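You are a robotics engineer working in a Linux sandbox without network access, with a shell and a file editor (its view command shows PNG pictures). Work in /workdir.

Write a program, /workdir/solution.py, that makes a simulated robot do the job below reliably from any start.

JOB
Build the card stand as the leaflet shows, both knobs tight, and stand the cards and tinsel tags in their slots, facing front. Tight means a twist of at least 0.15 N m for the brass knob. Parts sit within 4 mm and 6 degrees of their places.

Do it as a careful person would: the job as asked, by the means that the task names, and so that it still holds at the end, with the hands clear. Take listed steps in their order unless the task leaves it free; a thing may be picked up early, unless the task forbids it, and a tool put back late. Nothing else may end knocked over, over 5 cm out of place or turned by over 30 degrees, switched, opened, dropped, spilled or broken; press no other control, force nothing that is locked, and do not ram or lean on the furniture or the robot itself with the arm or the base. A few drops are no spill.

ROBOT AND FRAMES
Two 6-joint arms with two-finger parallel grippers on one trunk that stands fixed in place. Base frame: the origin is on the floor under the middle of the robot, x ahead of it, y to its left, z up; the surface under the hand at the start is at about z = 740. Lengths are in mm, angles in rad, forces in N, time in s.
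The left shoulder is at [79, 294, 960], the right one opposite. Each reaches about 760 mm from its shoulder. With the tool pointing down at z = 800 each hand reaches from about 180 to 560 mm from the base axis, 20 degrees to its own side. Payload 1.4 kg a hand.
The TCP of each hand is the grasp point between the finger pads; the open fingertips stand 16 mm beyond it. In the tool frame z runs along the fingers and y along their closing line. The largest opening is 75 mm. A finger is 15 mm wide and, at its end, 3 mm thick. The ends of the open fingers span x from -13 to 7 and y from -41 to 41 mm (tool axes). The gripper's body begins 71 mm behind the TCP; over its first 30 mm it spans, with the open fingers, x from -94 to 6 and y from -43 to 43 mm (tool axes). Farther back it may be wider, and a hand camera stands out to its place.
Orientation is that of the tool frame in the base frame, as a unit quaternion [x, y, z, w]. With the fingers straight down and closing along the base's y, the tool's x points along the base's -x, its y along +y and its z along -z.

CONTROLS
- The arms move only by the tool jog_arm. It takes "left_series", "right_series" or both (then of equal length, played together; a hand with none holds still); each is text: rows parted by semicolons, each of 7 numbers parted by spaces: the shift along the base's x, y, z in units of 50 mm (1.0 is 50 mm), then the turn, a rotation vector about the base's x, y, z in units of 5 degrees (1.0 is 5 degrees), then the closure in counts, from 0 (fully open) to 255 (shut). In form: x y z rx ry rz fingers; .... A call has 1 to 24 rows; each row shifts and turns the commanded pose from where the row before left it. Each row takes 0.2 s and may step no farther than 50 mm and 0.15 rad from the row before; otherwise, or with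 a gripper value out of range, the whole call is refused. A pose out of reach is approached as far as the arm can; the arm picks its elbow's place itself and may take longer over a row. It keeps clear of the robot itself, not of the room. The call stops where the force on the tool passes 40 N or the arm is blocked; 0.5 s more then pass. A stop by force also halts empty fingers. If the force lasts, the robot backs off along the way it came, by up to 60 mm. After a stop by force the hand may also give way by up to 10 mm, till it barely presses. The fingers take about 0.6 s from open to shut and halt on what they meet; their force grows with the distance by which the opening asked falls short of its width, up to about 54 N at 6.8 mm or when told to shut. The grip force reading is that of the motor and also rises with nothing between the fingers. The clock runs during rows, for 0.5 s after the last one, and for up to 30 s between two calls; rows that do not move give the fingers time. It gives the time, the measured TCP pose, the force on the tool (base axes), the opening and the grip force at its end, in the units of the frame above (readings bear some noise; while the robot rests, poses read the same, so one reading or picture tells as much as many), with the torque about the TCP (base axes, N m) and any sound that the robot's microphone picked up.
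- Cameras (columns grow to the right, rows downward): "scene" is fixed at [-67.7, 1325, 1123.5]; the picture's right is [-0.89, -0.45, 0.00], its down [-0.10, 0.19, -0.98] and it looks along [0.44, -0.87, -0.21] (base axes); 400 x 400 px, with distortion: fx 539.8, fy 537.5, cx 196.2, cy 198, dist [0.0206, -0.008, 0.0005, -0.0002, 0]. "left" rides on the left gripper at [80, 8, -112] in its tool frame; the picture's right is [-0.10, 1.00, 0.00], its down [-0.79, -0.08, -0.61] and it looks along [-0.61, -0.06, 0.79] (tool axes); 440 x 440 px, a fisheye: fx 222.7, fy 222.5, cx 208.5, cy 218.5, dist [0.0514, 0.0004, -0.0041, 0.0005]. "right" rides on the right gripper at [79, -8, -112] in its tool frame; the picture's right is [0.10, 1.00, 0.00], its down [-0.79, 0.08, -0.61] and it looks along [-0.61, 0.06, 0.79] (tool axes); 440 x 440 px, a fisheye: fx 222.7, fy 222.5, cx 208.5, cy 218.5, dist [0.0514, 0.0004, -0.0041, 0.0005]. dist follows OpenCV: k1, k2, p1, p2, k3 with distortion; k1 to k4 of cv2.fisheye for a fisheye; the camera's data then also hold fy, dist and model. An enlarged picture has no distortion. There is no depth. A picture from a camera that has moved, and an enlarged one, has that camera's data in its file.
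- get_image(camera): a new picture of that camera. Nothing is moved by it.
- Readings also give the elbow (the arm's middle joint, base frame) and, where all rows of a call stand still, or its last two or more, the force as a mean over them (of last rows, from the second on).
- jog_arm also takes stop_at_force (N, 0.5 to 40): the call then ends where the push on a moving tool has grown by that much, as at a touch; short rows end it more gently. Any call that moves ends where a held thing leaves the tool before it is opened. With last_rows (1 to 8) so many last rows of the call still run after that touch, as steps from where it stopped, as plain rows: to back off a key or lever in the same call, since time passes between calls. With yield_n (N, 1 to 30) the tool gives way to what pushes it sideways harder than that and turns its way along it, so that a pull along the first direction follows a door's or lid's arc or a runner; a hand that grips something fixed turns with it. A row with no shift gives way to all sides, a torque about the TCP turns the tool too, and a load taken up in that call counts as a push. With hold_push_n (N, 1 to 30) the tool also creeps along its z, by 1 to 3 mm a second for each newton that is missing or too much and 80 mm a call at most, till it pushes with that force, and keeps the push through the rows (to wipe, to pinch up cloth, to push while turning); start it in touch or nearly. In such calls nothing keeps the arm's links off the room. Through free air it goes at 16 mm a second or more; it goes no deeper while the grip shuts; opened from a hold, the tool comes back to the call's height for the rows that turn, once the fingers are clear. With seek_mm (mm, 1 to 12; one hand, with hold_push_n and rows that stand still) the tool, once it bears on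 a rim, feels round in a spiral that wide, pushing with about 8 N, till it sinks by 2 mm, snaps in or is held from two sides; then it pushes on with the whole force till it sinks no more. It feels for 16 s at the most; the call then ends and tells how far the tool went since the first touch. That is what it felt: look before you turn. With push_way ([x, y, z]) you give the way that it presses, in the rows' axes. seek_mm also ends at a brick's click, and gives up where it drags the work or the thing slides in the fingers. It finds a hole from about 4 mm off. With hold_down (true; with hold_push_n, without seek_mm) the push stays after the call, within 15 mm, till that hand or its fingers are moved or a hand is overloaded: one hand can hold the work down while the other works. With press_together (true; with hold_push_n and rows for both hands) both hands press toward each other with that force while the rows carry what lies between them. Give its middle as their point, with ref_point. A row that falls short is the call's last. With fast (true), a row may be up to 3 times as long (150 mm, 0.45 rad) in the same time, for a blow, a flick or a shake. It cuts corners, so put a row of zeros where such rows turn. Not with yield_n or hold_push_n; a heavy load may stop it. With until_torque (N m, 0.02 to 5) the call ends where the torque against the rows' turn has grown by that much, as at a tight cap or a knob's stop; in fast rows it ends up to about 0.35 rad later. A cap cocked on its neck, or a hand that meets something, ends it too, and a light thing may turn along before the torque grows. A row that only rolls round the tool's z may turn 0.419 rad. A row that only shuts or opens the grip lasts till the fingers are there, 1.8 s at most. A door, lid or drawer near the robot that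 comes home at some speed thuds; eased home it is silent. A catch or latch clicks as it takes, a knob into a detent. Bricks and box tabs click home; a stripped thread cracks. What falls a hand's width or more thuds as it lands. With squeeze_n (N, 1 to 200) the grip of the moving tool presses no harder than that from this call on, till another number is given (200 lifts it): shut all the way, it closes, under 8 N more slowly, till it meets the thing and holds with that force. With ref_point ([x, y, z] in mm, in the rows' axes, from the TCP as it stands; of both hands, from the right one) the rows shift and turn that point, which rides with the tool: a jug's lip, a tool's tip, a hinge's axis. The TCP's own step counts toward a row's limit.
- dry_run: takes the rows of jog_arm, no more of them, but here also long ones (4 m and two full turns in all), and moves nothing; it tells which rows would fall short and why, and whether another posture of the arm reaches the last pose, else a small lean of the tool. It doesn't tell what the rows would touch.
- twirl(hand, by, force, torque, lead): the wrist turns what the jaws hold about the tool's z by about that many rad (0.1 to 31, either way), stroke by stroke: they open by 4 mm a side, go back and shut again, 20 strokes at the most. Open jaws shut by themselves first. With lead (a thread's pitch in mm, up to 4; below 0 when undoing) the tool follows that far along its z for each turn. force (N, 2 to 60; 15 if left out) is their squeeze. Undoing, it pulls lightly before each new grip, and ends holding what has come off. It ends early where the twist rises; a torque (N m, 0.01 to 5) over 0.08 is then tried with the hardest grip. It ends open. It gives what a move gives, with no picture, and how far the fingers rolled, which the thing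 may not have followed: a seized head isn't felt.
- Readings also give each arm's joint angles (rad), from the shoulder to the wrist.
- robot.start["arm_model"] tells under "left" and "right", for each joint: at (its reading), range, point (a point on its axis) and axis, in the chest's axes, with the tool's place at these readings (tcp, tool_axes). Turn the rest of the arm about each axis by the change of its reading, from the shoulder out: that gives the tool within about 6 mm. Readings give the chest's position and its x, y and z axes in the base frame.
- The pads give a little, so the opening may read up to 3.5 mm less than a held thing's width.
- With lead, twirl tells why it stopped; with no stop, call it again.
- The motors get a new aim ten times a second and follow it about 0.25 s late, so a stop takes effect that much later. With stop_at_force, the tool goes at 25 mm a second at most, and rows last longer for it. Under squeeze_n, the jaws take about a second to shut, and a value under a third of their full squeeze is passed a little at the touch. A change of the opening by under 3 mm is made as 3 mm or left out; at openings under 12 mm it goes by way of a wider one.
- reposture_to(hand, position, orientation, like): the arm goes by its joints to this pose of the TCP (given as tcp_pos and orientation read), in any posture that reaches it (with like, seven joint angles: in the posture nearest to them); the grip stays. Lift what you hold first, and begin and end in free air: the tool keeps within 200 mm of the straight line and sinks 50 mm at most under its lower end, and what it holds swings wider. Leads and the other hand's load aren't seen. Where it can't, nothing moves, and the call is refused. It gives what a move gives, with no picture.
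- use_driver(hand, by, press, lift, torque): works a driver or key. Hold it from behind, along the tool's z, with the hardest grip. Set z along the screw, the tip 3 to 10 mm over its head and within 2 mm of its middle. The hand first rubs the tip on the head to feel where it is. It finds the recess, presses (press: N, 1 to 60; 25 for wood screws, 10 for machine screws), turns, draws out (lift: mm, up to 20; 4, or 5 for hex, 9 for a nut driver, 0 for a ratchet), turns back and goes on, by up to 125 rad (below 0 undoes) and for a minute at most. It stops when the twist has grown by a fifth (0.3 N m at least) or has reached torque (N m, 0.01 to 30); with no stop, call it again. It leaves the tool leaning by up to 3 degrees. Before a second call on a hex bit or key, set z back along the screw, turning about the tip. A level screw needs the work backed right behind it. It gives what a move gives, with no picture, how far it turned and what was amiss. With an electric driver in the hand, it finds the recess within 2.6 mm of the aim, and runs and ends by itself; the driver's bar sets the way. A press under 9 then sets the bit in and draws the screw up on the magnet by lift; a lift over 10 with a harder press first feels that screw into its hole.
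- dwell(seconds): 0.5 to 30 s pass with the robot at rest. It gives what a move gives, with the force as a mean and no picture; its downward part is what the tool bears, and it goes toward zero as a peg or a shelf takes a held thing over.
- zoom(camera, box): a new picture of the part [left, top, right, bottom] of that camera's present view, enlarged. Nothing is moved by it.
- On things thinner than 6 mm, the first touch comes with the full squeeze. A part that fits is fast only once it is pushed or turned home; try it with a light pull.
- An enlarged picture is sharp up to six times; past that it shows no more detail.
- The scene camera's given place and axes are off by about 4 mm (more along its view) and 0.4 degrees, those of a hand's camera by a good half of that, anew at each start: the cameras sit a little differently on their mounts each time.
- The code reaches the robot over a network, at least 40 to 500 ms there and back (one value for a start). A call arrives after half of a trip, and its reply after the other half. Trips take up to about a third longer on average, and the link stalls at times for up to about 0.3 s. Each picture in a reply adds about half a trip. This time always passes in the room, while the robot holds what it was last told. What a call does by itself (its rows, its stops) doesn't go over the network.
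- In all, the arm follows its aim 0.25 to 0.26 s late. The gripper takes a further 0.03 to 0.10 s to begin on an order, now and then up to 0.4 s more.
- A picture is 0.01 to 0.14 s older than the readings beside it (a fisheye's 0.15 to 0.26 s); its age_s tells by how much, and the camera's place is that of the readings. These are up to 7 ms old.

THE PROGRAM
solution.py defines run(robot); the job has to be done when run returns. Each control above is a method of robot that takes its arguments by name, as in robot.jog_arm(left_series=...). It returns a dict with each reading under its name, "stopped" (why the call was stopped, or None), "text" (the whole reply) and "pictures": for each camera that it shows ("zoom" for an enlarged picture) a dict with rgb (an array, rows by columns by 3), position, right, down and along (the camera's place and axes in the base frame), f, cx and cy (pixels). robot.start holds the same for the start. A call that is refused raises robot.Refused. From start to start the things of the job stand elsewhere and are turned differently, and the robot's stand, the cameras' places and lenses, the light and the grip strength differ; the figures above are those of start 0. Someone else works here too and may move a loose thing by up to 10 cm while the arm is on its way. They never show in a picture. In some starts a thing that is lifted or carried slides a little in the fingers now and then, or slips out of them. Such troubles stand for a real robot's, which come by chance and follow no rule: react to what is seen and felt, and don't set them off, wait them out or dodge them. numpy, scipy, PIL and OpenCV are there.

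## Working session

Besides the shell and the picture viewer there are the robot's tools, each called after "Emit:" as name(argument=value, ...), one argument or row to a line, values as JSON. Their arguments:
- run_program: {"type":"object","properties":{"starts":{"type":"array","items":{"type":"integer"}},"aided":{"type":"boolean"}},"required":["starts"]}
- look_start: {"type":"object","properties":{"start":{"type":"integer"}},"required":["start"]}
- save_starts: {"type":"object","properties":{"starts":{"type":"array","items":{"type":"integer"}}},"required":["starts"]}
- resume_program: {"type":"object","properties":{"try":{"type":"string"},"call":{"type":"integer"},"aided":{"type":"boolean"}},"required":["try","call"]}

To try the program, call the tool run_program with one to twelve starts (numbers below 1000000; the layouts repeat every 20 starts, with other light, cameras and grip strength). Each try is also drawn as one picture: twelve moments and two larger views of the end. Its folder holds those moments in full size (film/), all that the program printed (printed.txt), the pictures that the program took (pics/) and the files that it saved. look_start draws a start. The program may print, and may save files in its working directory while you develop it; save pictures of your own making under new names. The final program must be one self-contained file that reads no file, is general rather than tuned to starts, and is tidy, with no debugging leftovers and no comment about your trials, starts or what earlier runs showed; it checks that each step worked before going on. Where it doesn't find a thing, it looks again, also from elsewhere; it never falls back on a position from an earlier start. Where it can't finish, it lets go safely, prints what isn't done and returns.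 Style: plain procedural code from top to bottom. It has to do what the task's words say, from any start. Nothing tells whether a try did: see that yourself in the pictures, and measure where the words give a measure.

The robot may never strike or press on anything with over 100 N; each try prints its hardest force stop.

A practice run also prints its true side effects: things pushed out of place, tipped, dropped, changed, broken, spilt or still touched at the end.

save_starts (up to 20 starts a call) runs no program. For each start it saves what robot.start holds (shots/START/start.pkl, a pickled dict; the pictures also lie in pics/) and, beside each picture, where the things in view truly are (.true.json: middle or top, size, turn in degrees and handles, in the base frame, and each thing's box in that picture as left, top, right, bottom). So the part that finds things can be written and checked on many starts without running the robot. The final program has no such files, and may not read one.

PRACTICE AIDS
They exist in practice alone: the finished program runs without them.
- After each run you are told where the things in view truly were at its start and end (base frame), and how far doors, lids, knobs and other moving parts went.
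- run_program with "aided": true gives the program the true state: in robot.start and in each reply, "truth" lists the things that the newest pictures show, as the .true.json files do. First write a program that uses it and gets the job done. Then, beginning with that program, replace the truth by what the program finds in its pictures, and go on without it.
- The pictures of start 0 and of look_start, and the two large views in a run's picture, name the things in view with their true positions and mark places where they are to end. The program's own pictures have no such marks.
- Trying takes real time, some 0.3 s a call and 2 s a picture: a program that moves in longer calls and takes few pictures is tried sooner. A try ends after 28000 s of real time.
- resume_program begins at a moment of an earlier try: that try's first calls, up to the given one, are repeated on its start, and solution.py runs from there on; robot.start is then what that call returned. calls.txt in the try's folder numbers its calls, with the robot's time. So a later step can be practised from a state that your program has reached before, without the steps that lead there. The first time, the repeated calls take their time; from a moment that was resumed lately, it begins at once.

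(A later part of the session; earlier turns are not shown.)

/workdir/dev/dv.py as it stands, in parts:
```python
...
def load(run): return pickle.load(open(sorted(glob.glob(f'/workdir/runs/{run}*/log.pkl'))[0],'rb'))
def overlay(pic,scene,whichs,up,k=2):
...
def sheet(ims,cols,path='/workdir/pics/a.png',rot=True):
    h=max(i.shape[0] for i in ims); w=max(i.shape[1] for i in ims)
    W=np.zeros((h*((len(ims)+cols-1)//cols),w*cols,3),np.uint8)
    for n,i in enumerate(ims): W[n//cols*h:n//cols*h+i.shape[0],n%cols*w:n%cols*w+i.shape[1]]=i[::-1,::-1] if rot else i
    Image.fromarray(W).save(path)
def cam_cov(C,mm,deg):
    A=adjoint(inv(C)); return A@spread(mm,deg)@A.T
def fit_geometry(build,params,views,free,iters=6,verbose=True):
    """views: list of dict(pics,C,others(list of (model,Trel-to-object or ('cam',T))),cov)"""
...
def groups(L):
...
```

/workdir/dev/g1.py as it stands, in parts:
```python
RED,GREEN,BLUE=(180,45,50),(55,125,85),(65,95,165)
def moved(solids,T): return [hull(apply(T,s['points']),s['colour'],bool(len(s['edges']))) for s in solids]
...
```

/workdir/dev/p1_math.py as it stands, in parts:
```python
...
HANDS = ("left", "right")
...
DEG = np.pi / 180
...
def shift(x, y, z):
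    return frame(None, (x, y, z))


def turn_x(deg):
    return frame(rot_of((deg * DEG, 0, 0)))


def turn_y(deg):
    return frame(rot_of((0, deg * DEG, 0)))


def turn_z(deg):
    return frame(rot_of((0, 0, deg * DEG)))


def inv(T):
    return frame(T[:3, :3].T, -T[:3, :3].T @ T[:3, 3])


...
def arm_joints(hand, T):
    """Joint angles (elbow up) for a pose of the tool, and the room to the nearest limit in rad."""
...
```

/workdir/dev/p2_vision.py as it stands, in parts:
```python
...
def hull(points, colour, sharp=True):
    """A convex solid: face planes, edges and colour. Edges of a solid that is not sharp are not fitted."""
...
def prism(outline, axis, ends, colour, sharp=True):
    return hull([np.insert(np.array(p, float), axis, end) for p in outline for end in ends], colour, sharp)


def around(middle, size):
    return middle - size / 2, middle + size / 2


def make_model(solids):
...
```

View /workdir/pics/a.png

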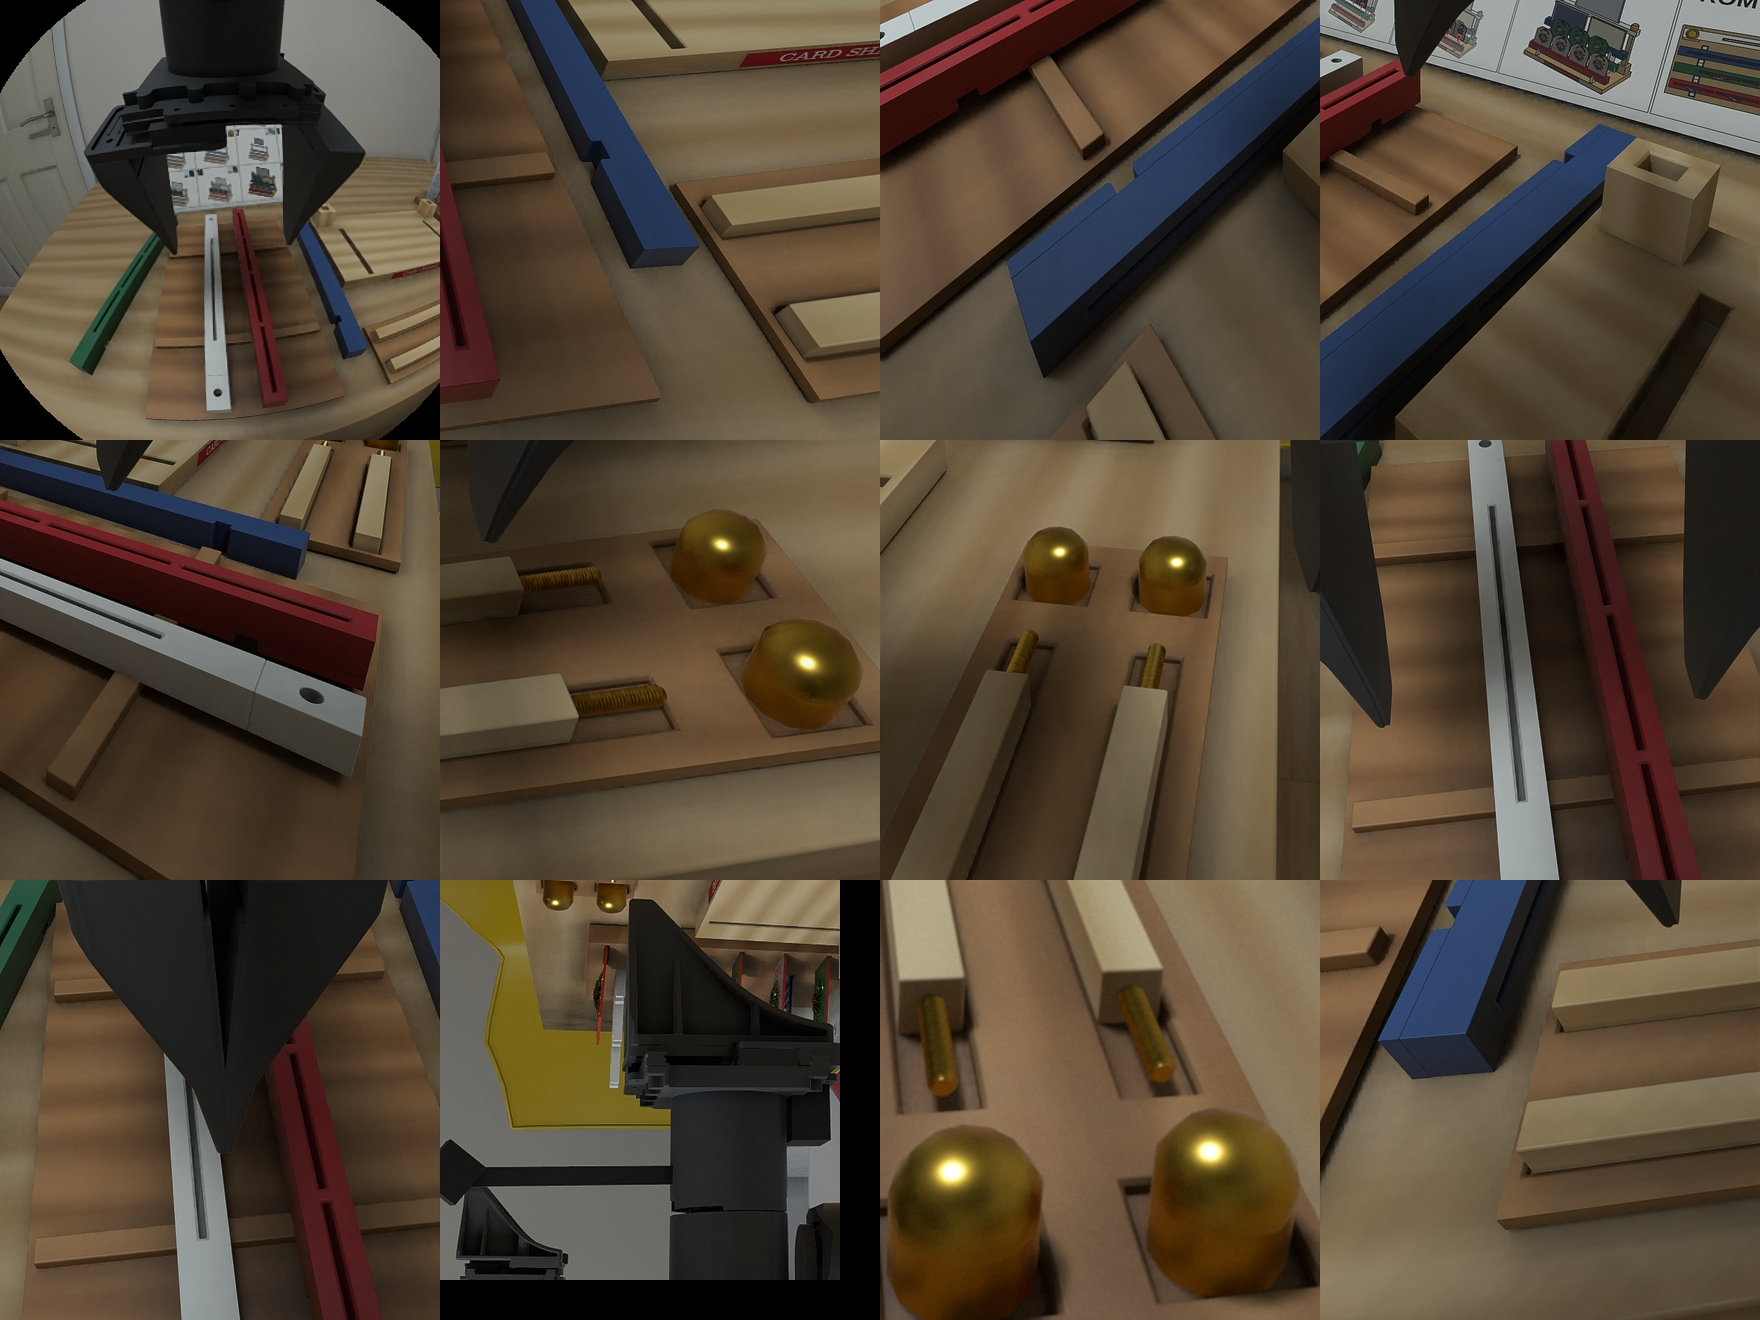

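```bash
cd /workdir/dev; cat >> g1.py <<'E'
def rail_solids(col,n,pitch,sl,sw,nd,nw):
    S=[box((-11,11),(-165,165),(nd,26),col)]
    for ys in ((-165,-118-nw/2),(-118+nw/2,118-nw/2),(118+nw/2,165)): S.append(box((-11,11),ys,(0,nd),col))
    for k in range(n): S.append(box(around(0,sw),around((k-(n-1)/2)*pitch,sl),(26,26.05),tuple(np.multiply(col,.3))))
    return S
def disc(r,n=10,x=0,y=0): return [(x+r*np.cos(a),y+r*np.sin(a)) for a in np.arange(n)*2*np.pi/n]
def bar_solids(sl,sw,hy,hr):
    return [box((-11,11),(-165,165),(0,20),WHITE),box(around(0,sw),around(0,sl),(20,20.05),(70,70,70))]+[prism(disc(hr,8,0,s*hy),2,(20,20.05),(70,70,70)) for s in(-1,1)]
def rails_model(**p):
    S=[box((-p['tw'],p['tw']),(-p['tl'],p['tl']),(0,p['tt']),TRAY)]+[box((-p['bw'],p['bw']),around(s*p['by'],p['bt']),(p['tt'],17),TRAY) for s in(-1,1)]
    S+=moved(rail_solids(RED,4,p['rp'],p['rl'],p['sw'],p['nd'],p['nw']),shift(26,0,17))
    S+=moved(bar_solids(p['wl'],p['sw'],p['hy'],p['hr']),shift(-26,0,17))
    if p['full']:
        S+=moved(rail_solids(BLUE,2,p['bp'],p['bl'],p['sw'],p['nd'],p['nw']),shift(78,0,17))
        S+=moved(rail_solids(GREEN,3,p['gp'],p['gl'],p['sw'],p['nd'],p['nw']),shift(-78,0,17))
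    return make_model(S)
def post_solids(pl=170,sr=3,**k):
    return [hull([(a*w,b*w,z) for a in(-1,1) for b in(-1,1) for w,z in((5.5,0),(7,4),(7,pl))],(200,175,125)),prism(disc(sr,6),2,(pl,198),BRASS)]
def knob_solids(kr=13,kh=28,ks=17,**k):
    return [hull([(x,y,z) for r,z in((kr,0),(kr,ks),(kr*.8,ks+(kh-ks)*.6),(kr*.4,ks+(kh-ks)*.95)) for x,y in disc(r,12)],BRASS)]
def posts_model(**p):
    S=[box((-p['tw'],p['tw']),(p['t0'],p['t1']),(0,p['tt']),TRAY)]
    for s in(-1,1):
        S+=moved(post_solids(**p),shift(22*s,99,13)@turn_x(90))+moved(knob_solids(**p),shift(p['kx']*s,p['ky'],6))
    return make_model(S)
E
cat > v8.py <<'E'
exec(open('dv.py').read()); exec(open('g1.py').read())
def vs(run,name,R,mm=6,deg=2.5,sel=None):
    V=[v for v in groups(load(run)) if v['name']==name]
    if sel: V=[V[i] for i in sel]
    for v in V: v['C']=v['W']@R; v['rel']=[(TABLE,shift(0,0,-740))]; v['cov']=cam_cov(v['C'],mm,deg)
    return V
P=dict(full=0,tw=105,tl=172,tt=8,bw=98,by=75,bt=12,rp=76,rl=73,sw=4,nd=6,nw=10.5,wl=180,hy=148,hr=4,bp=150,bl=142,gp=76,gl=73)
V=vs('009','rails',shift(503.5,275,740)@turn_z(89))
P=fit_geometry(rails_model,P,V,[k for k in P if k not in('full','bp','bl','gp','gl')],6)
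ims=[overlay(V[i]['pics'][j],V[i]['scene'],[0],V[i]['C'][:3,2]) for i,j in((2,1),)]
P['full']=1
V=vs('005','rails',shift(363,431,740)@turn_z(92)@turn_z(0))
for v in V: v['C']=v['W']@shift(363,431,740)@turn_z(-88)
V=V+vs('007_start4','cal',shift(457.5,376,740)@turn_z(-93),sel=[0,1,2,7,19,20])
P=fit_geometry(rails_model,P,V,['rp','rl','wl','bp','bl','gp','gl','sw'],6)
ims+=[overlay(V[i]['pics'][j],V[i]['scene'],[0],V[i]['C'][:3,2]) for i,j in((0,4),)]
V=vs('009','posts',shift(363,9.5,740)@turn_z(-1))+vs('008','posts',shift(255,128.5,740)@turn_z(-6))
P=dict(tw=42,t0=-155,t1=110,tt=8,pl=170,sr=3,kx=22,ky=-132,kr=13,kh=28,ks=17)
P=fit_geometry(posts_model,P,V,list(P),6)
ims+=[overlay(V[i]['pics'][j],V[i]['scene'],[0],V[i]['C'][:3,2]) for i,j in((0,1),(1,1))]
sheet([cv2.resize(i,(700,700),interpolation=cv2.INTER_AREA) for i in ims],2)
E
sed -i "s/shift(503.5,275,740)@turn_z(89)/shift(503.5,275,740)@turn_z(-91)/" v8.py; time python3 v8.py
```

```text
3 0.89 tw=105.03(0.14) tl=169.90(0.12) tt=9.09(0.16) bw=99.75(0.15) by=78.14(0.10) bt=14.83(0.23) rp=78.81(0.10) rl=72.57(0.18) sw=3.39(0.06) nd=6.60(0.46) nw=10.65(0.41) wl=179.24(0.38) hy=148.04(0.11) hr=4.36(0.06)
5 0.9 tw=105.10(0.13) tl=169.91(0.12) tt=9.37(0.16) bw=99.87(0.16) by=78.13(0.11) bt=15.05(0.23) rp=78.97(0.07) rl=72.66(0.15) sw=3.37(0.06) nd=6.17(0.42) nw=11.22(0.42) wl=179.10(0.39) hy=148.05(0.10) hr=4.36(0.06)
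3 0.81 rp=78.52(0.15) rl=72.99(0.24) wl=179.53(0.41) bp=150.94(3.17) bl=141.04(3.17) gp=78.79(0.30) gl=72.66(0.43) sw=3.80(0.07)
5 0.81 rp=78.53(0.15) rl=72.95(0.24) wl=179.56(0.40) bp=151.05(3.17) bl=140.92(3.17) gp=78.85(0.30) gl=72.68(0.43) sw=3.80(0.07)
3 0.53 tw=40.91(0.12) t0=-161.54(0.28) t1=107.00(1.57) tt=7.27(0.40) pl=170.74(0.20) sr=3.26(0.06) kx=22.00(0.05) ky=-135.88(0.17) kr=12.96(0.04) kh=26.68(0.20) ks=15.79(0.22)
5 0.54 tw=40.95(0.12) t0=-162.12(0.25) t1=105.40(0.53) tt=8.42(0.37) pl=170.41(0.19) sr=3.25(0.06) kx=22.04(0.05) ky=-136.30(0.17) kr=12.94(0.04) kh=26.75(0.19) ks=15.83(0.20)
real	0m22.709s
user	0m41.239s
sys	0m0.463s
```

View /workdir/pics/a.png

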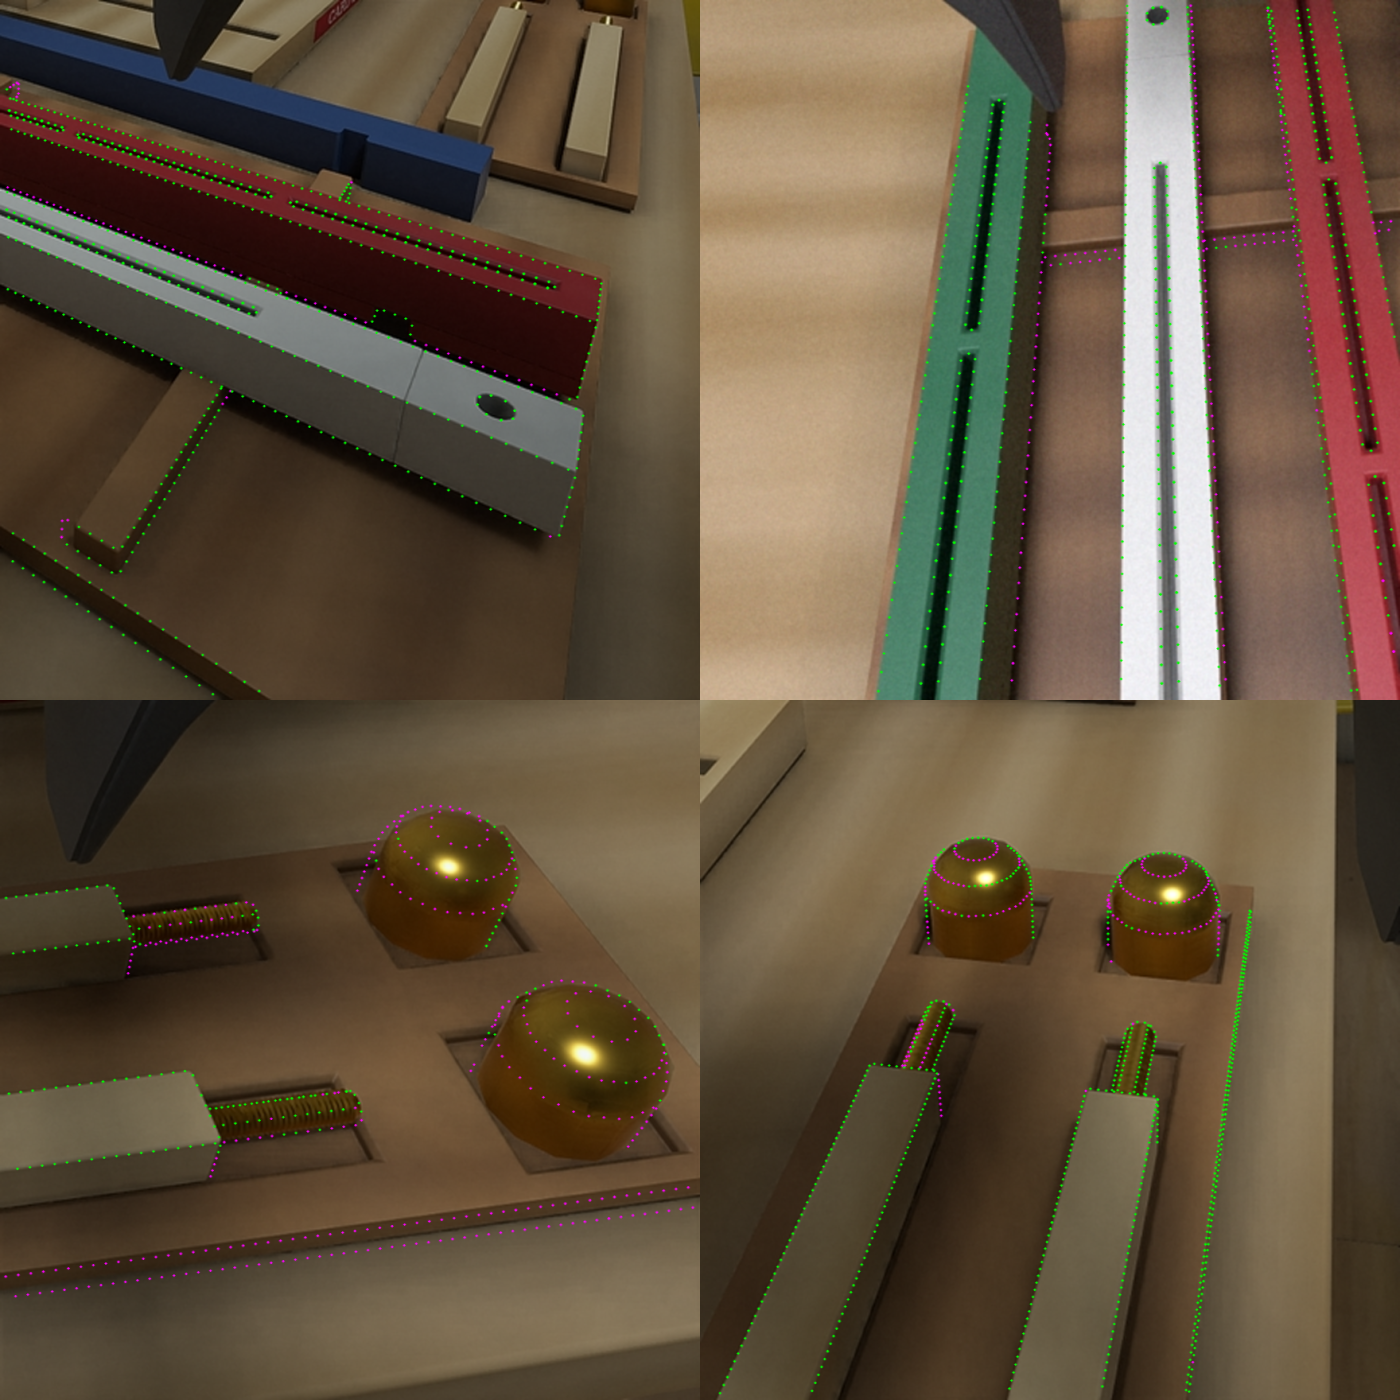

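```bash
cd /workdir/dev
cat >> dv.py <<'E'
import json
def truth(s):
    seen={}
    for c in ['scene','left','right']:
        for t in json.load(open(f'/workdir/shots/{s%20}/pics/000_{c}.true.json'))['things']: seen[(t['name'],tuple(t['centre']))]=t
    T=list(seen.values()); g=lambda n:sorted([t for t in T if t['name']==n],key=lambda t:t['centre'][0])
    b=g('stand base')[0]; sd=g('stepped side')[0]; po=g('post')
    o=dict(base=shift(*b['centre'][:2],740)@turn_z(b['yaw']+90),rack=shift(*sd['centre'][:2],740)@turn_z(sd['yaw']+90))
    a,c=np.array(po[0]['centre']),np.array(po[1]['centre']); m=(a+c)/2
    o['posts']=shift(m[0],m[1],740)@turn_z(np.arctan2(*(c-a)[1::-1])/DEG); o['all']=T
    return o
E
cat > r1.py <<'E'
exec(open('dv.py').read())
def flat_tool(g,th,flip):
    # closing along part x; tool z from -z swung by th toward -y (th>0)
    return shift(*g)@turn_x(-th)@turn_z(90*flip)@turn_y(180)
def need(P,grips,hands,pivot=True,lift=25):
    for a in range(0,50,3):
        for h in hands:
            for g,ths in grips:
                for th in ths:
                    for fl in (1,-1):
                        piv=shift(0,0,0 if pivot else g[2])
                        T=P@piv@turn_y(-a)@inv(piv)@flat_tool(g,th,fl)
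                        if all(arm_joints(h,shift(0,0,z)@T)[1]>0.04 for z in (0,lift)): return f'{a}{h[0]}{th:+d}'
    return 'X'
TH=(0,-15,15,-30,30,-45,45)
def card(w,h,mx=60): return [((0,0,h-10),TH),((0,w/2-12,h-12),[t for t in(0,15,30,45,60,75,90) if t<=mx]),((0,-w/2+12,h-12),[-t for t in(0,15,30,45,60,75,90) if t<=mx])]
rail=[((0,0,20),TH),((0,70,20),(0,30,45)),((0,-70,20),(0,-30,-45))]
for pull in (0,1):
  for s in range(20):
    t=truth(s); B=t['base']; R=t['rack']
    if pull: B=shift(min(B[0,3],t['posts'][0,3]+41+85+12),B[1,3],740)
    o=[f'{s:2d} bx{B[0,3]:.0f} by{B[1,3]:4.0f}']
    if not pull:
        o+=['pick tag',need(R@shift(241,123,6),[((0,0,90),TH)],HANDS,0),'yel',need(R@shift(230,0,6),card(140,108),['right'],0),'win',need(R@shift(292,43,6),card(178,127),['right'],0)]
    o+=['| blue',need(B@shift(22,0,110),rail,['left']),'bar',need(B@shift(65,0,186),rail,['left']),need(B@shift(65,0,186),rail,['right']),'win',need(B@shift(65,0,194),card(178,127,90),['right']),
       'navy',need(B@shift(22,75,124),card(140,108),['right']),'yel',need(B@shift(22,-75,124),card(140,108),['right']),'g',need(B@shift(-18,79,86),[((0,0,90),TH)],['right']),'w',need(B@shift(-58,118,48),[((0,0,90),TH)],['right'])]
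    print(' '.join(f'{x:6s}' if x[0].isdigit() or x=='X' else x for x in o))
E
python3 r1.py
```

```text
 0 bx522 by  12 pick tag 0r+0   yel 0r+0   win 15r+0  | blue 0l+45  bar 21l+30 0r-45  win 0r-75  navy 0r-60  yel 0r-45  g 3r-45  w 0r-45 
 1 bx553 by -62 pick tag 18r+0  yel 12r+45 win 30r+0  | blue 3l+45  bar 24l+45 12r-45 win 15r-60 navy 0r-60  yel 3r-45  g 3r-45  w 0r-45 
 2 bx552 by -75 pick tag 15r+0  yel 12r+30 win 30r+0  | blue 3l+45  bar 24l+45 12r-45 win 15r-75 navy 0r-60  yel 3r-45  g 0r-45  w 0r-45 
 3 bx578 by 101 pick tag 15r-15 yel 15r+0  win 30r+0  | blue 0l+30  bar 12l+45 39r-45 win 24r-90 navy 24r-45 yel 21r-45 g 24r-45 w 18r-45
 4 bx547 by  47 pick tag 3r-15  yel 3r+0   win 18r+0  | blue 0l+30  bar 12l+45 21r-45 win 0r-90  navy 9r-60  yel 3r-60  g 12r-45 w 6r-45 
 5 bx424 by  97 pick tag 0r+0   yel 0r+0   win 0r+0   | blue 0l+0   bar 0l+15  0r-45  win 0r-60  navy 0r-45  yel 0r-30  g 0r-45  w 0r-45 
 6 bx545 by  36 pick tag 0r+0   yel 0r+0   win 15r+0  | blue 0l+30  bar 9l+45  21r-45 win 0r-90  navy 9r-45  yel 6r-45  g 12r-45 w 6r-45 
 7 bx507 by  15 pick tag 9r+0   yel 6r+0   win 21r+0  | blue 0l+30  bar 15l+45 0r-30  win 0r-75  navy 0r-60  yel 0r-45  g 0r-45  w 0r-45 
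 8 bx506 by  44 pick tag 6r-15  yel 6r+0   win 21r+0  | blue 0l+15  bar 12l+45 6r-45  win 0r-75  navy 0r-60  yel 0r-45  g 3r-45  w 0r-45 
 9 bx436 by 119 pick tag 0r+0   yel 0r+0   win 0r+0   | blue 0l+0   bar 0l+15  6r-45  win 0r-75  navy 0r-60  yel 0r-45  g 3r-45  w 0r-45 
10 bx532 by  -2 pick tag 0r+0   yel 0r+0   win 15r+0  | blue 0l+45  bar 0l+45  24r-30 win 24r-45 navy 3r-60  yel 9r-45  g 0r-45  w 0r-45 
11 bx539 by 119 pick tag 3r-30  yel 3r+0   win 18r+0  | blue 6l+0   bar 21l+15 18r-45 win 0r-75  navy 9r-60  yel 0r-45  g 27r-45 w 27r-45
12 bx484 by  24 pick tag 0r+0   yel 0r+0   win 9r+0   | blue 0l+30  bar 0l+45  0r-45  win 0r-75  navy 0r-60  yel 0r-30  g 0r-45  w 0r-45 
13 bx428 by  97 pick tag 0r+0   yel 0r+0   win 0r+0   | blue 0l+0   bar 0l+15  0r-45  win 0r-60  navy 0r-45  yel 0r-30  g 0r-45  w 0r-45 
14 bx596 by -41 pick tag 15r+0  yel 12r+15 win 27r+15 | blue 18l+30 bar 36l+30 27r-45 win 15r-90 navy 12r-45 yel 12r-30 g 12r-45 w 6r-45 
15 bx546 by 135 pick tag 0r-45  yel 3r+0   win 18r-15 | blue 0l+15  bar 9l+45  33r-30 win 12r-90 navy 21r-60 yel 9r-60  g 24r-45 w 21r-45
16 bx478 by  71 pick tag 0r+0   yel 0r+0   win 9r+0   | blue 0l+15  bar 0l+30  3r-45  win 0r-90  navy 0r-60  yel 0r-30  g 3r-45  w 0r-45 
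17 bx519 by -41 pick tag 3r+0   yel 0r+15  win 18r+0  | blue 6l+45  bar 27l+30 0r-30  win 0r-45  navy 0r-45  yel 0r-30  g 0r-45  w 0r-45 
18 bx437 by 104 pick tag 0r+0   yel 0r+0   win 0r+0   | blue 0l+0   bar 0l+15  3r-45  win 0r-75  navy 0r-60  yel 0r-45  g 0r-45  w 0r-45 
19 bx407 by -16 pick tag 0r+0   yel 0r+0   win 0r+0   | blue 0l+15  bar 0l+30  0r-30  win 0r-30  navy 0r-30  yel 0r-15  g 0r-15  w 0r-15 
 0 bx458 by  12 | blue 0l+15  bar 0l+30  0r-30  win 0r-60  navy 0r-45  yel 0r-15  g 0r-45  w 0r-30 
 1 bx501 by -62 | blue 0l+45  bar 3l+45  0r-45  win 9r-60  navy 0r-30  yel 0r-30  g 0r-30  w 0r-30 
 2 bx517 by -75 | blue 0l+30  bar 9l+45  6r-45  win 15r-45 navy 0r-45  yel 0r-45  g 0r-30  w 0r-30 
 3 bx501 by 101 | blue 0l+0   bar 0l+45  12r-30 win 0r-90  navy 3r-60  yel 0r-30  g 12r-45 w 9r-45 
 4 bx513 by  47 | blue 0l+15  bar 6l+45  6r-45  win 0r-90  navy 0r-60  yel 0r-45  g 6r-45  w 0r-45 
 5 bx393 by  97 | blue 0l+0   bar 0l+0   0r-45  win 0r-60  navy 0r-45  yel 0r-30  g 0r-45  w 0r-45 
 6 bx490 by  36 | blue 0l+15  bar 0l+45  0r-45  win 0r-75  navy 0r-60  yel 0r-30  g 0r-45  w 0r-45 
 7 bx465 by  15 | blue 0l+30  bar 0l+30  0r-30  win 0r-60  navy 0r-45  yel 0r-15  g 0r-45  w 0r-30 
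 8 bx464 by  44 | blue 0l+15  bar 0l+30  0r-30  win 0r-60  navy 0r-45  yel 0r-30  g 0r-45  w 0r-45 
 9 bx369 by 119 | blue 0l+0   bar 0l+0   0r-45  win 0r-60  navy 0r-45  yel 0r-30  g 0r-45  w 0r-45 
10 bx474 by  -2 | blue 0l+30  bar 0l+45  0r-45  win 0r-60  navy 0r-45  yel 0r-30  g 0r-45  w 0r-30 
11 bx468 by 119 | blue 0l+0   bar 0l+30  9r-45  win 0r-75  navy 0r-60  yel 0r-45  g 9r-45  w 6r-45 
12 bx446 by  24 | blue 0l+15  bar 0l+30  0r-45  win 0r-45  navy 0r-45  yel 0r-15  g 0r-45  w 0r-30 
13 bx391 by  97 | blue 0l+0   bar 0l+0   0r-45  win 0r-60  navy 0r-45  yel 0r-30  g 0r-45  w 0r-45 
14 bx535 by -41 | blue 0l+30  bar 12l+45 12r-45 win 12r-75 navy 0r-45  yel 0r-45  g 0r-45  w 0r-45 
15 bx503 by 135 | blue 0l+0   bar 3l+45  18r-45 win 0r-90  navy 9r-60  yel 0r-45  g 18r-45 w 18r-45
16 bx410 by  71 | blue 0l+0   bar 0l+15  0r-45  win 0r-60  navy 0r-45  yel 0r-30  g 0r-45  w 0r-30 
17 bx465 by -41 | blue 0l+30  bar 0l+30  0r-30  win 0r-75  navy 0r-45  yel 0r-15  g 0r-30  w 0r-30 
18 bx382 by 104 | blue 0l+0   bar 0l+0   0r-45  win 0r-60  navy 0r-45  yel 0r-30  g 0r-45  w 0r-45 
19 bx359 by -16 | blue 0l+0   bar 0l+30  0r-15  win 0r-45  navy 0r-30  yel 0r-15  g 0r-15  w 0r-15 
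```

```bash
cd /workdir; ls; ls dev runs; wc -l dev/*.py
```

```text
dev
pics
runs
shots
solution.py
start0
dev:
cal.pkl
devlib.py
dv.py
e1.py
g1.py
k1.py
k2.py
lib0.py
mont.py
p1_math.py
p2_vision.py
p3_models.py
r1.py
tt.py
v1.py
v2.py
v3.py
v4.py
v5.py
v6.py
v7.py
v8.py

runs:
002_start1
003_start14
004_start5
005_start5
006_start5
007_start17
007_start4
008_start5
009_start1
   52 dev/devlib.py
   81 dev/dv.py
   26 dev/e1.py
   53 dev/g1.py
   34 dev/k1.py
   10 dev/k2.py
   50 dev/lib0.py
   16 dev/mont.py
  148 dev/p1_math.py
  210 dev/p2_vision.py
   26 dev/p3_models.py
   27 dev/r1.py
   15 dev/tt.py
   12 dev/v1.py
   17 dev/v2.py
    9 dev/v3.py
   15 dev/v4.py
   53 dev/v5.py
   12 dev/v6.py
    9 dev/v7.py
   21 dev/v8.py
  896 total
```

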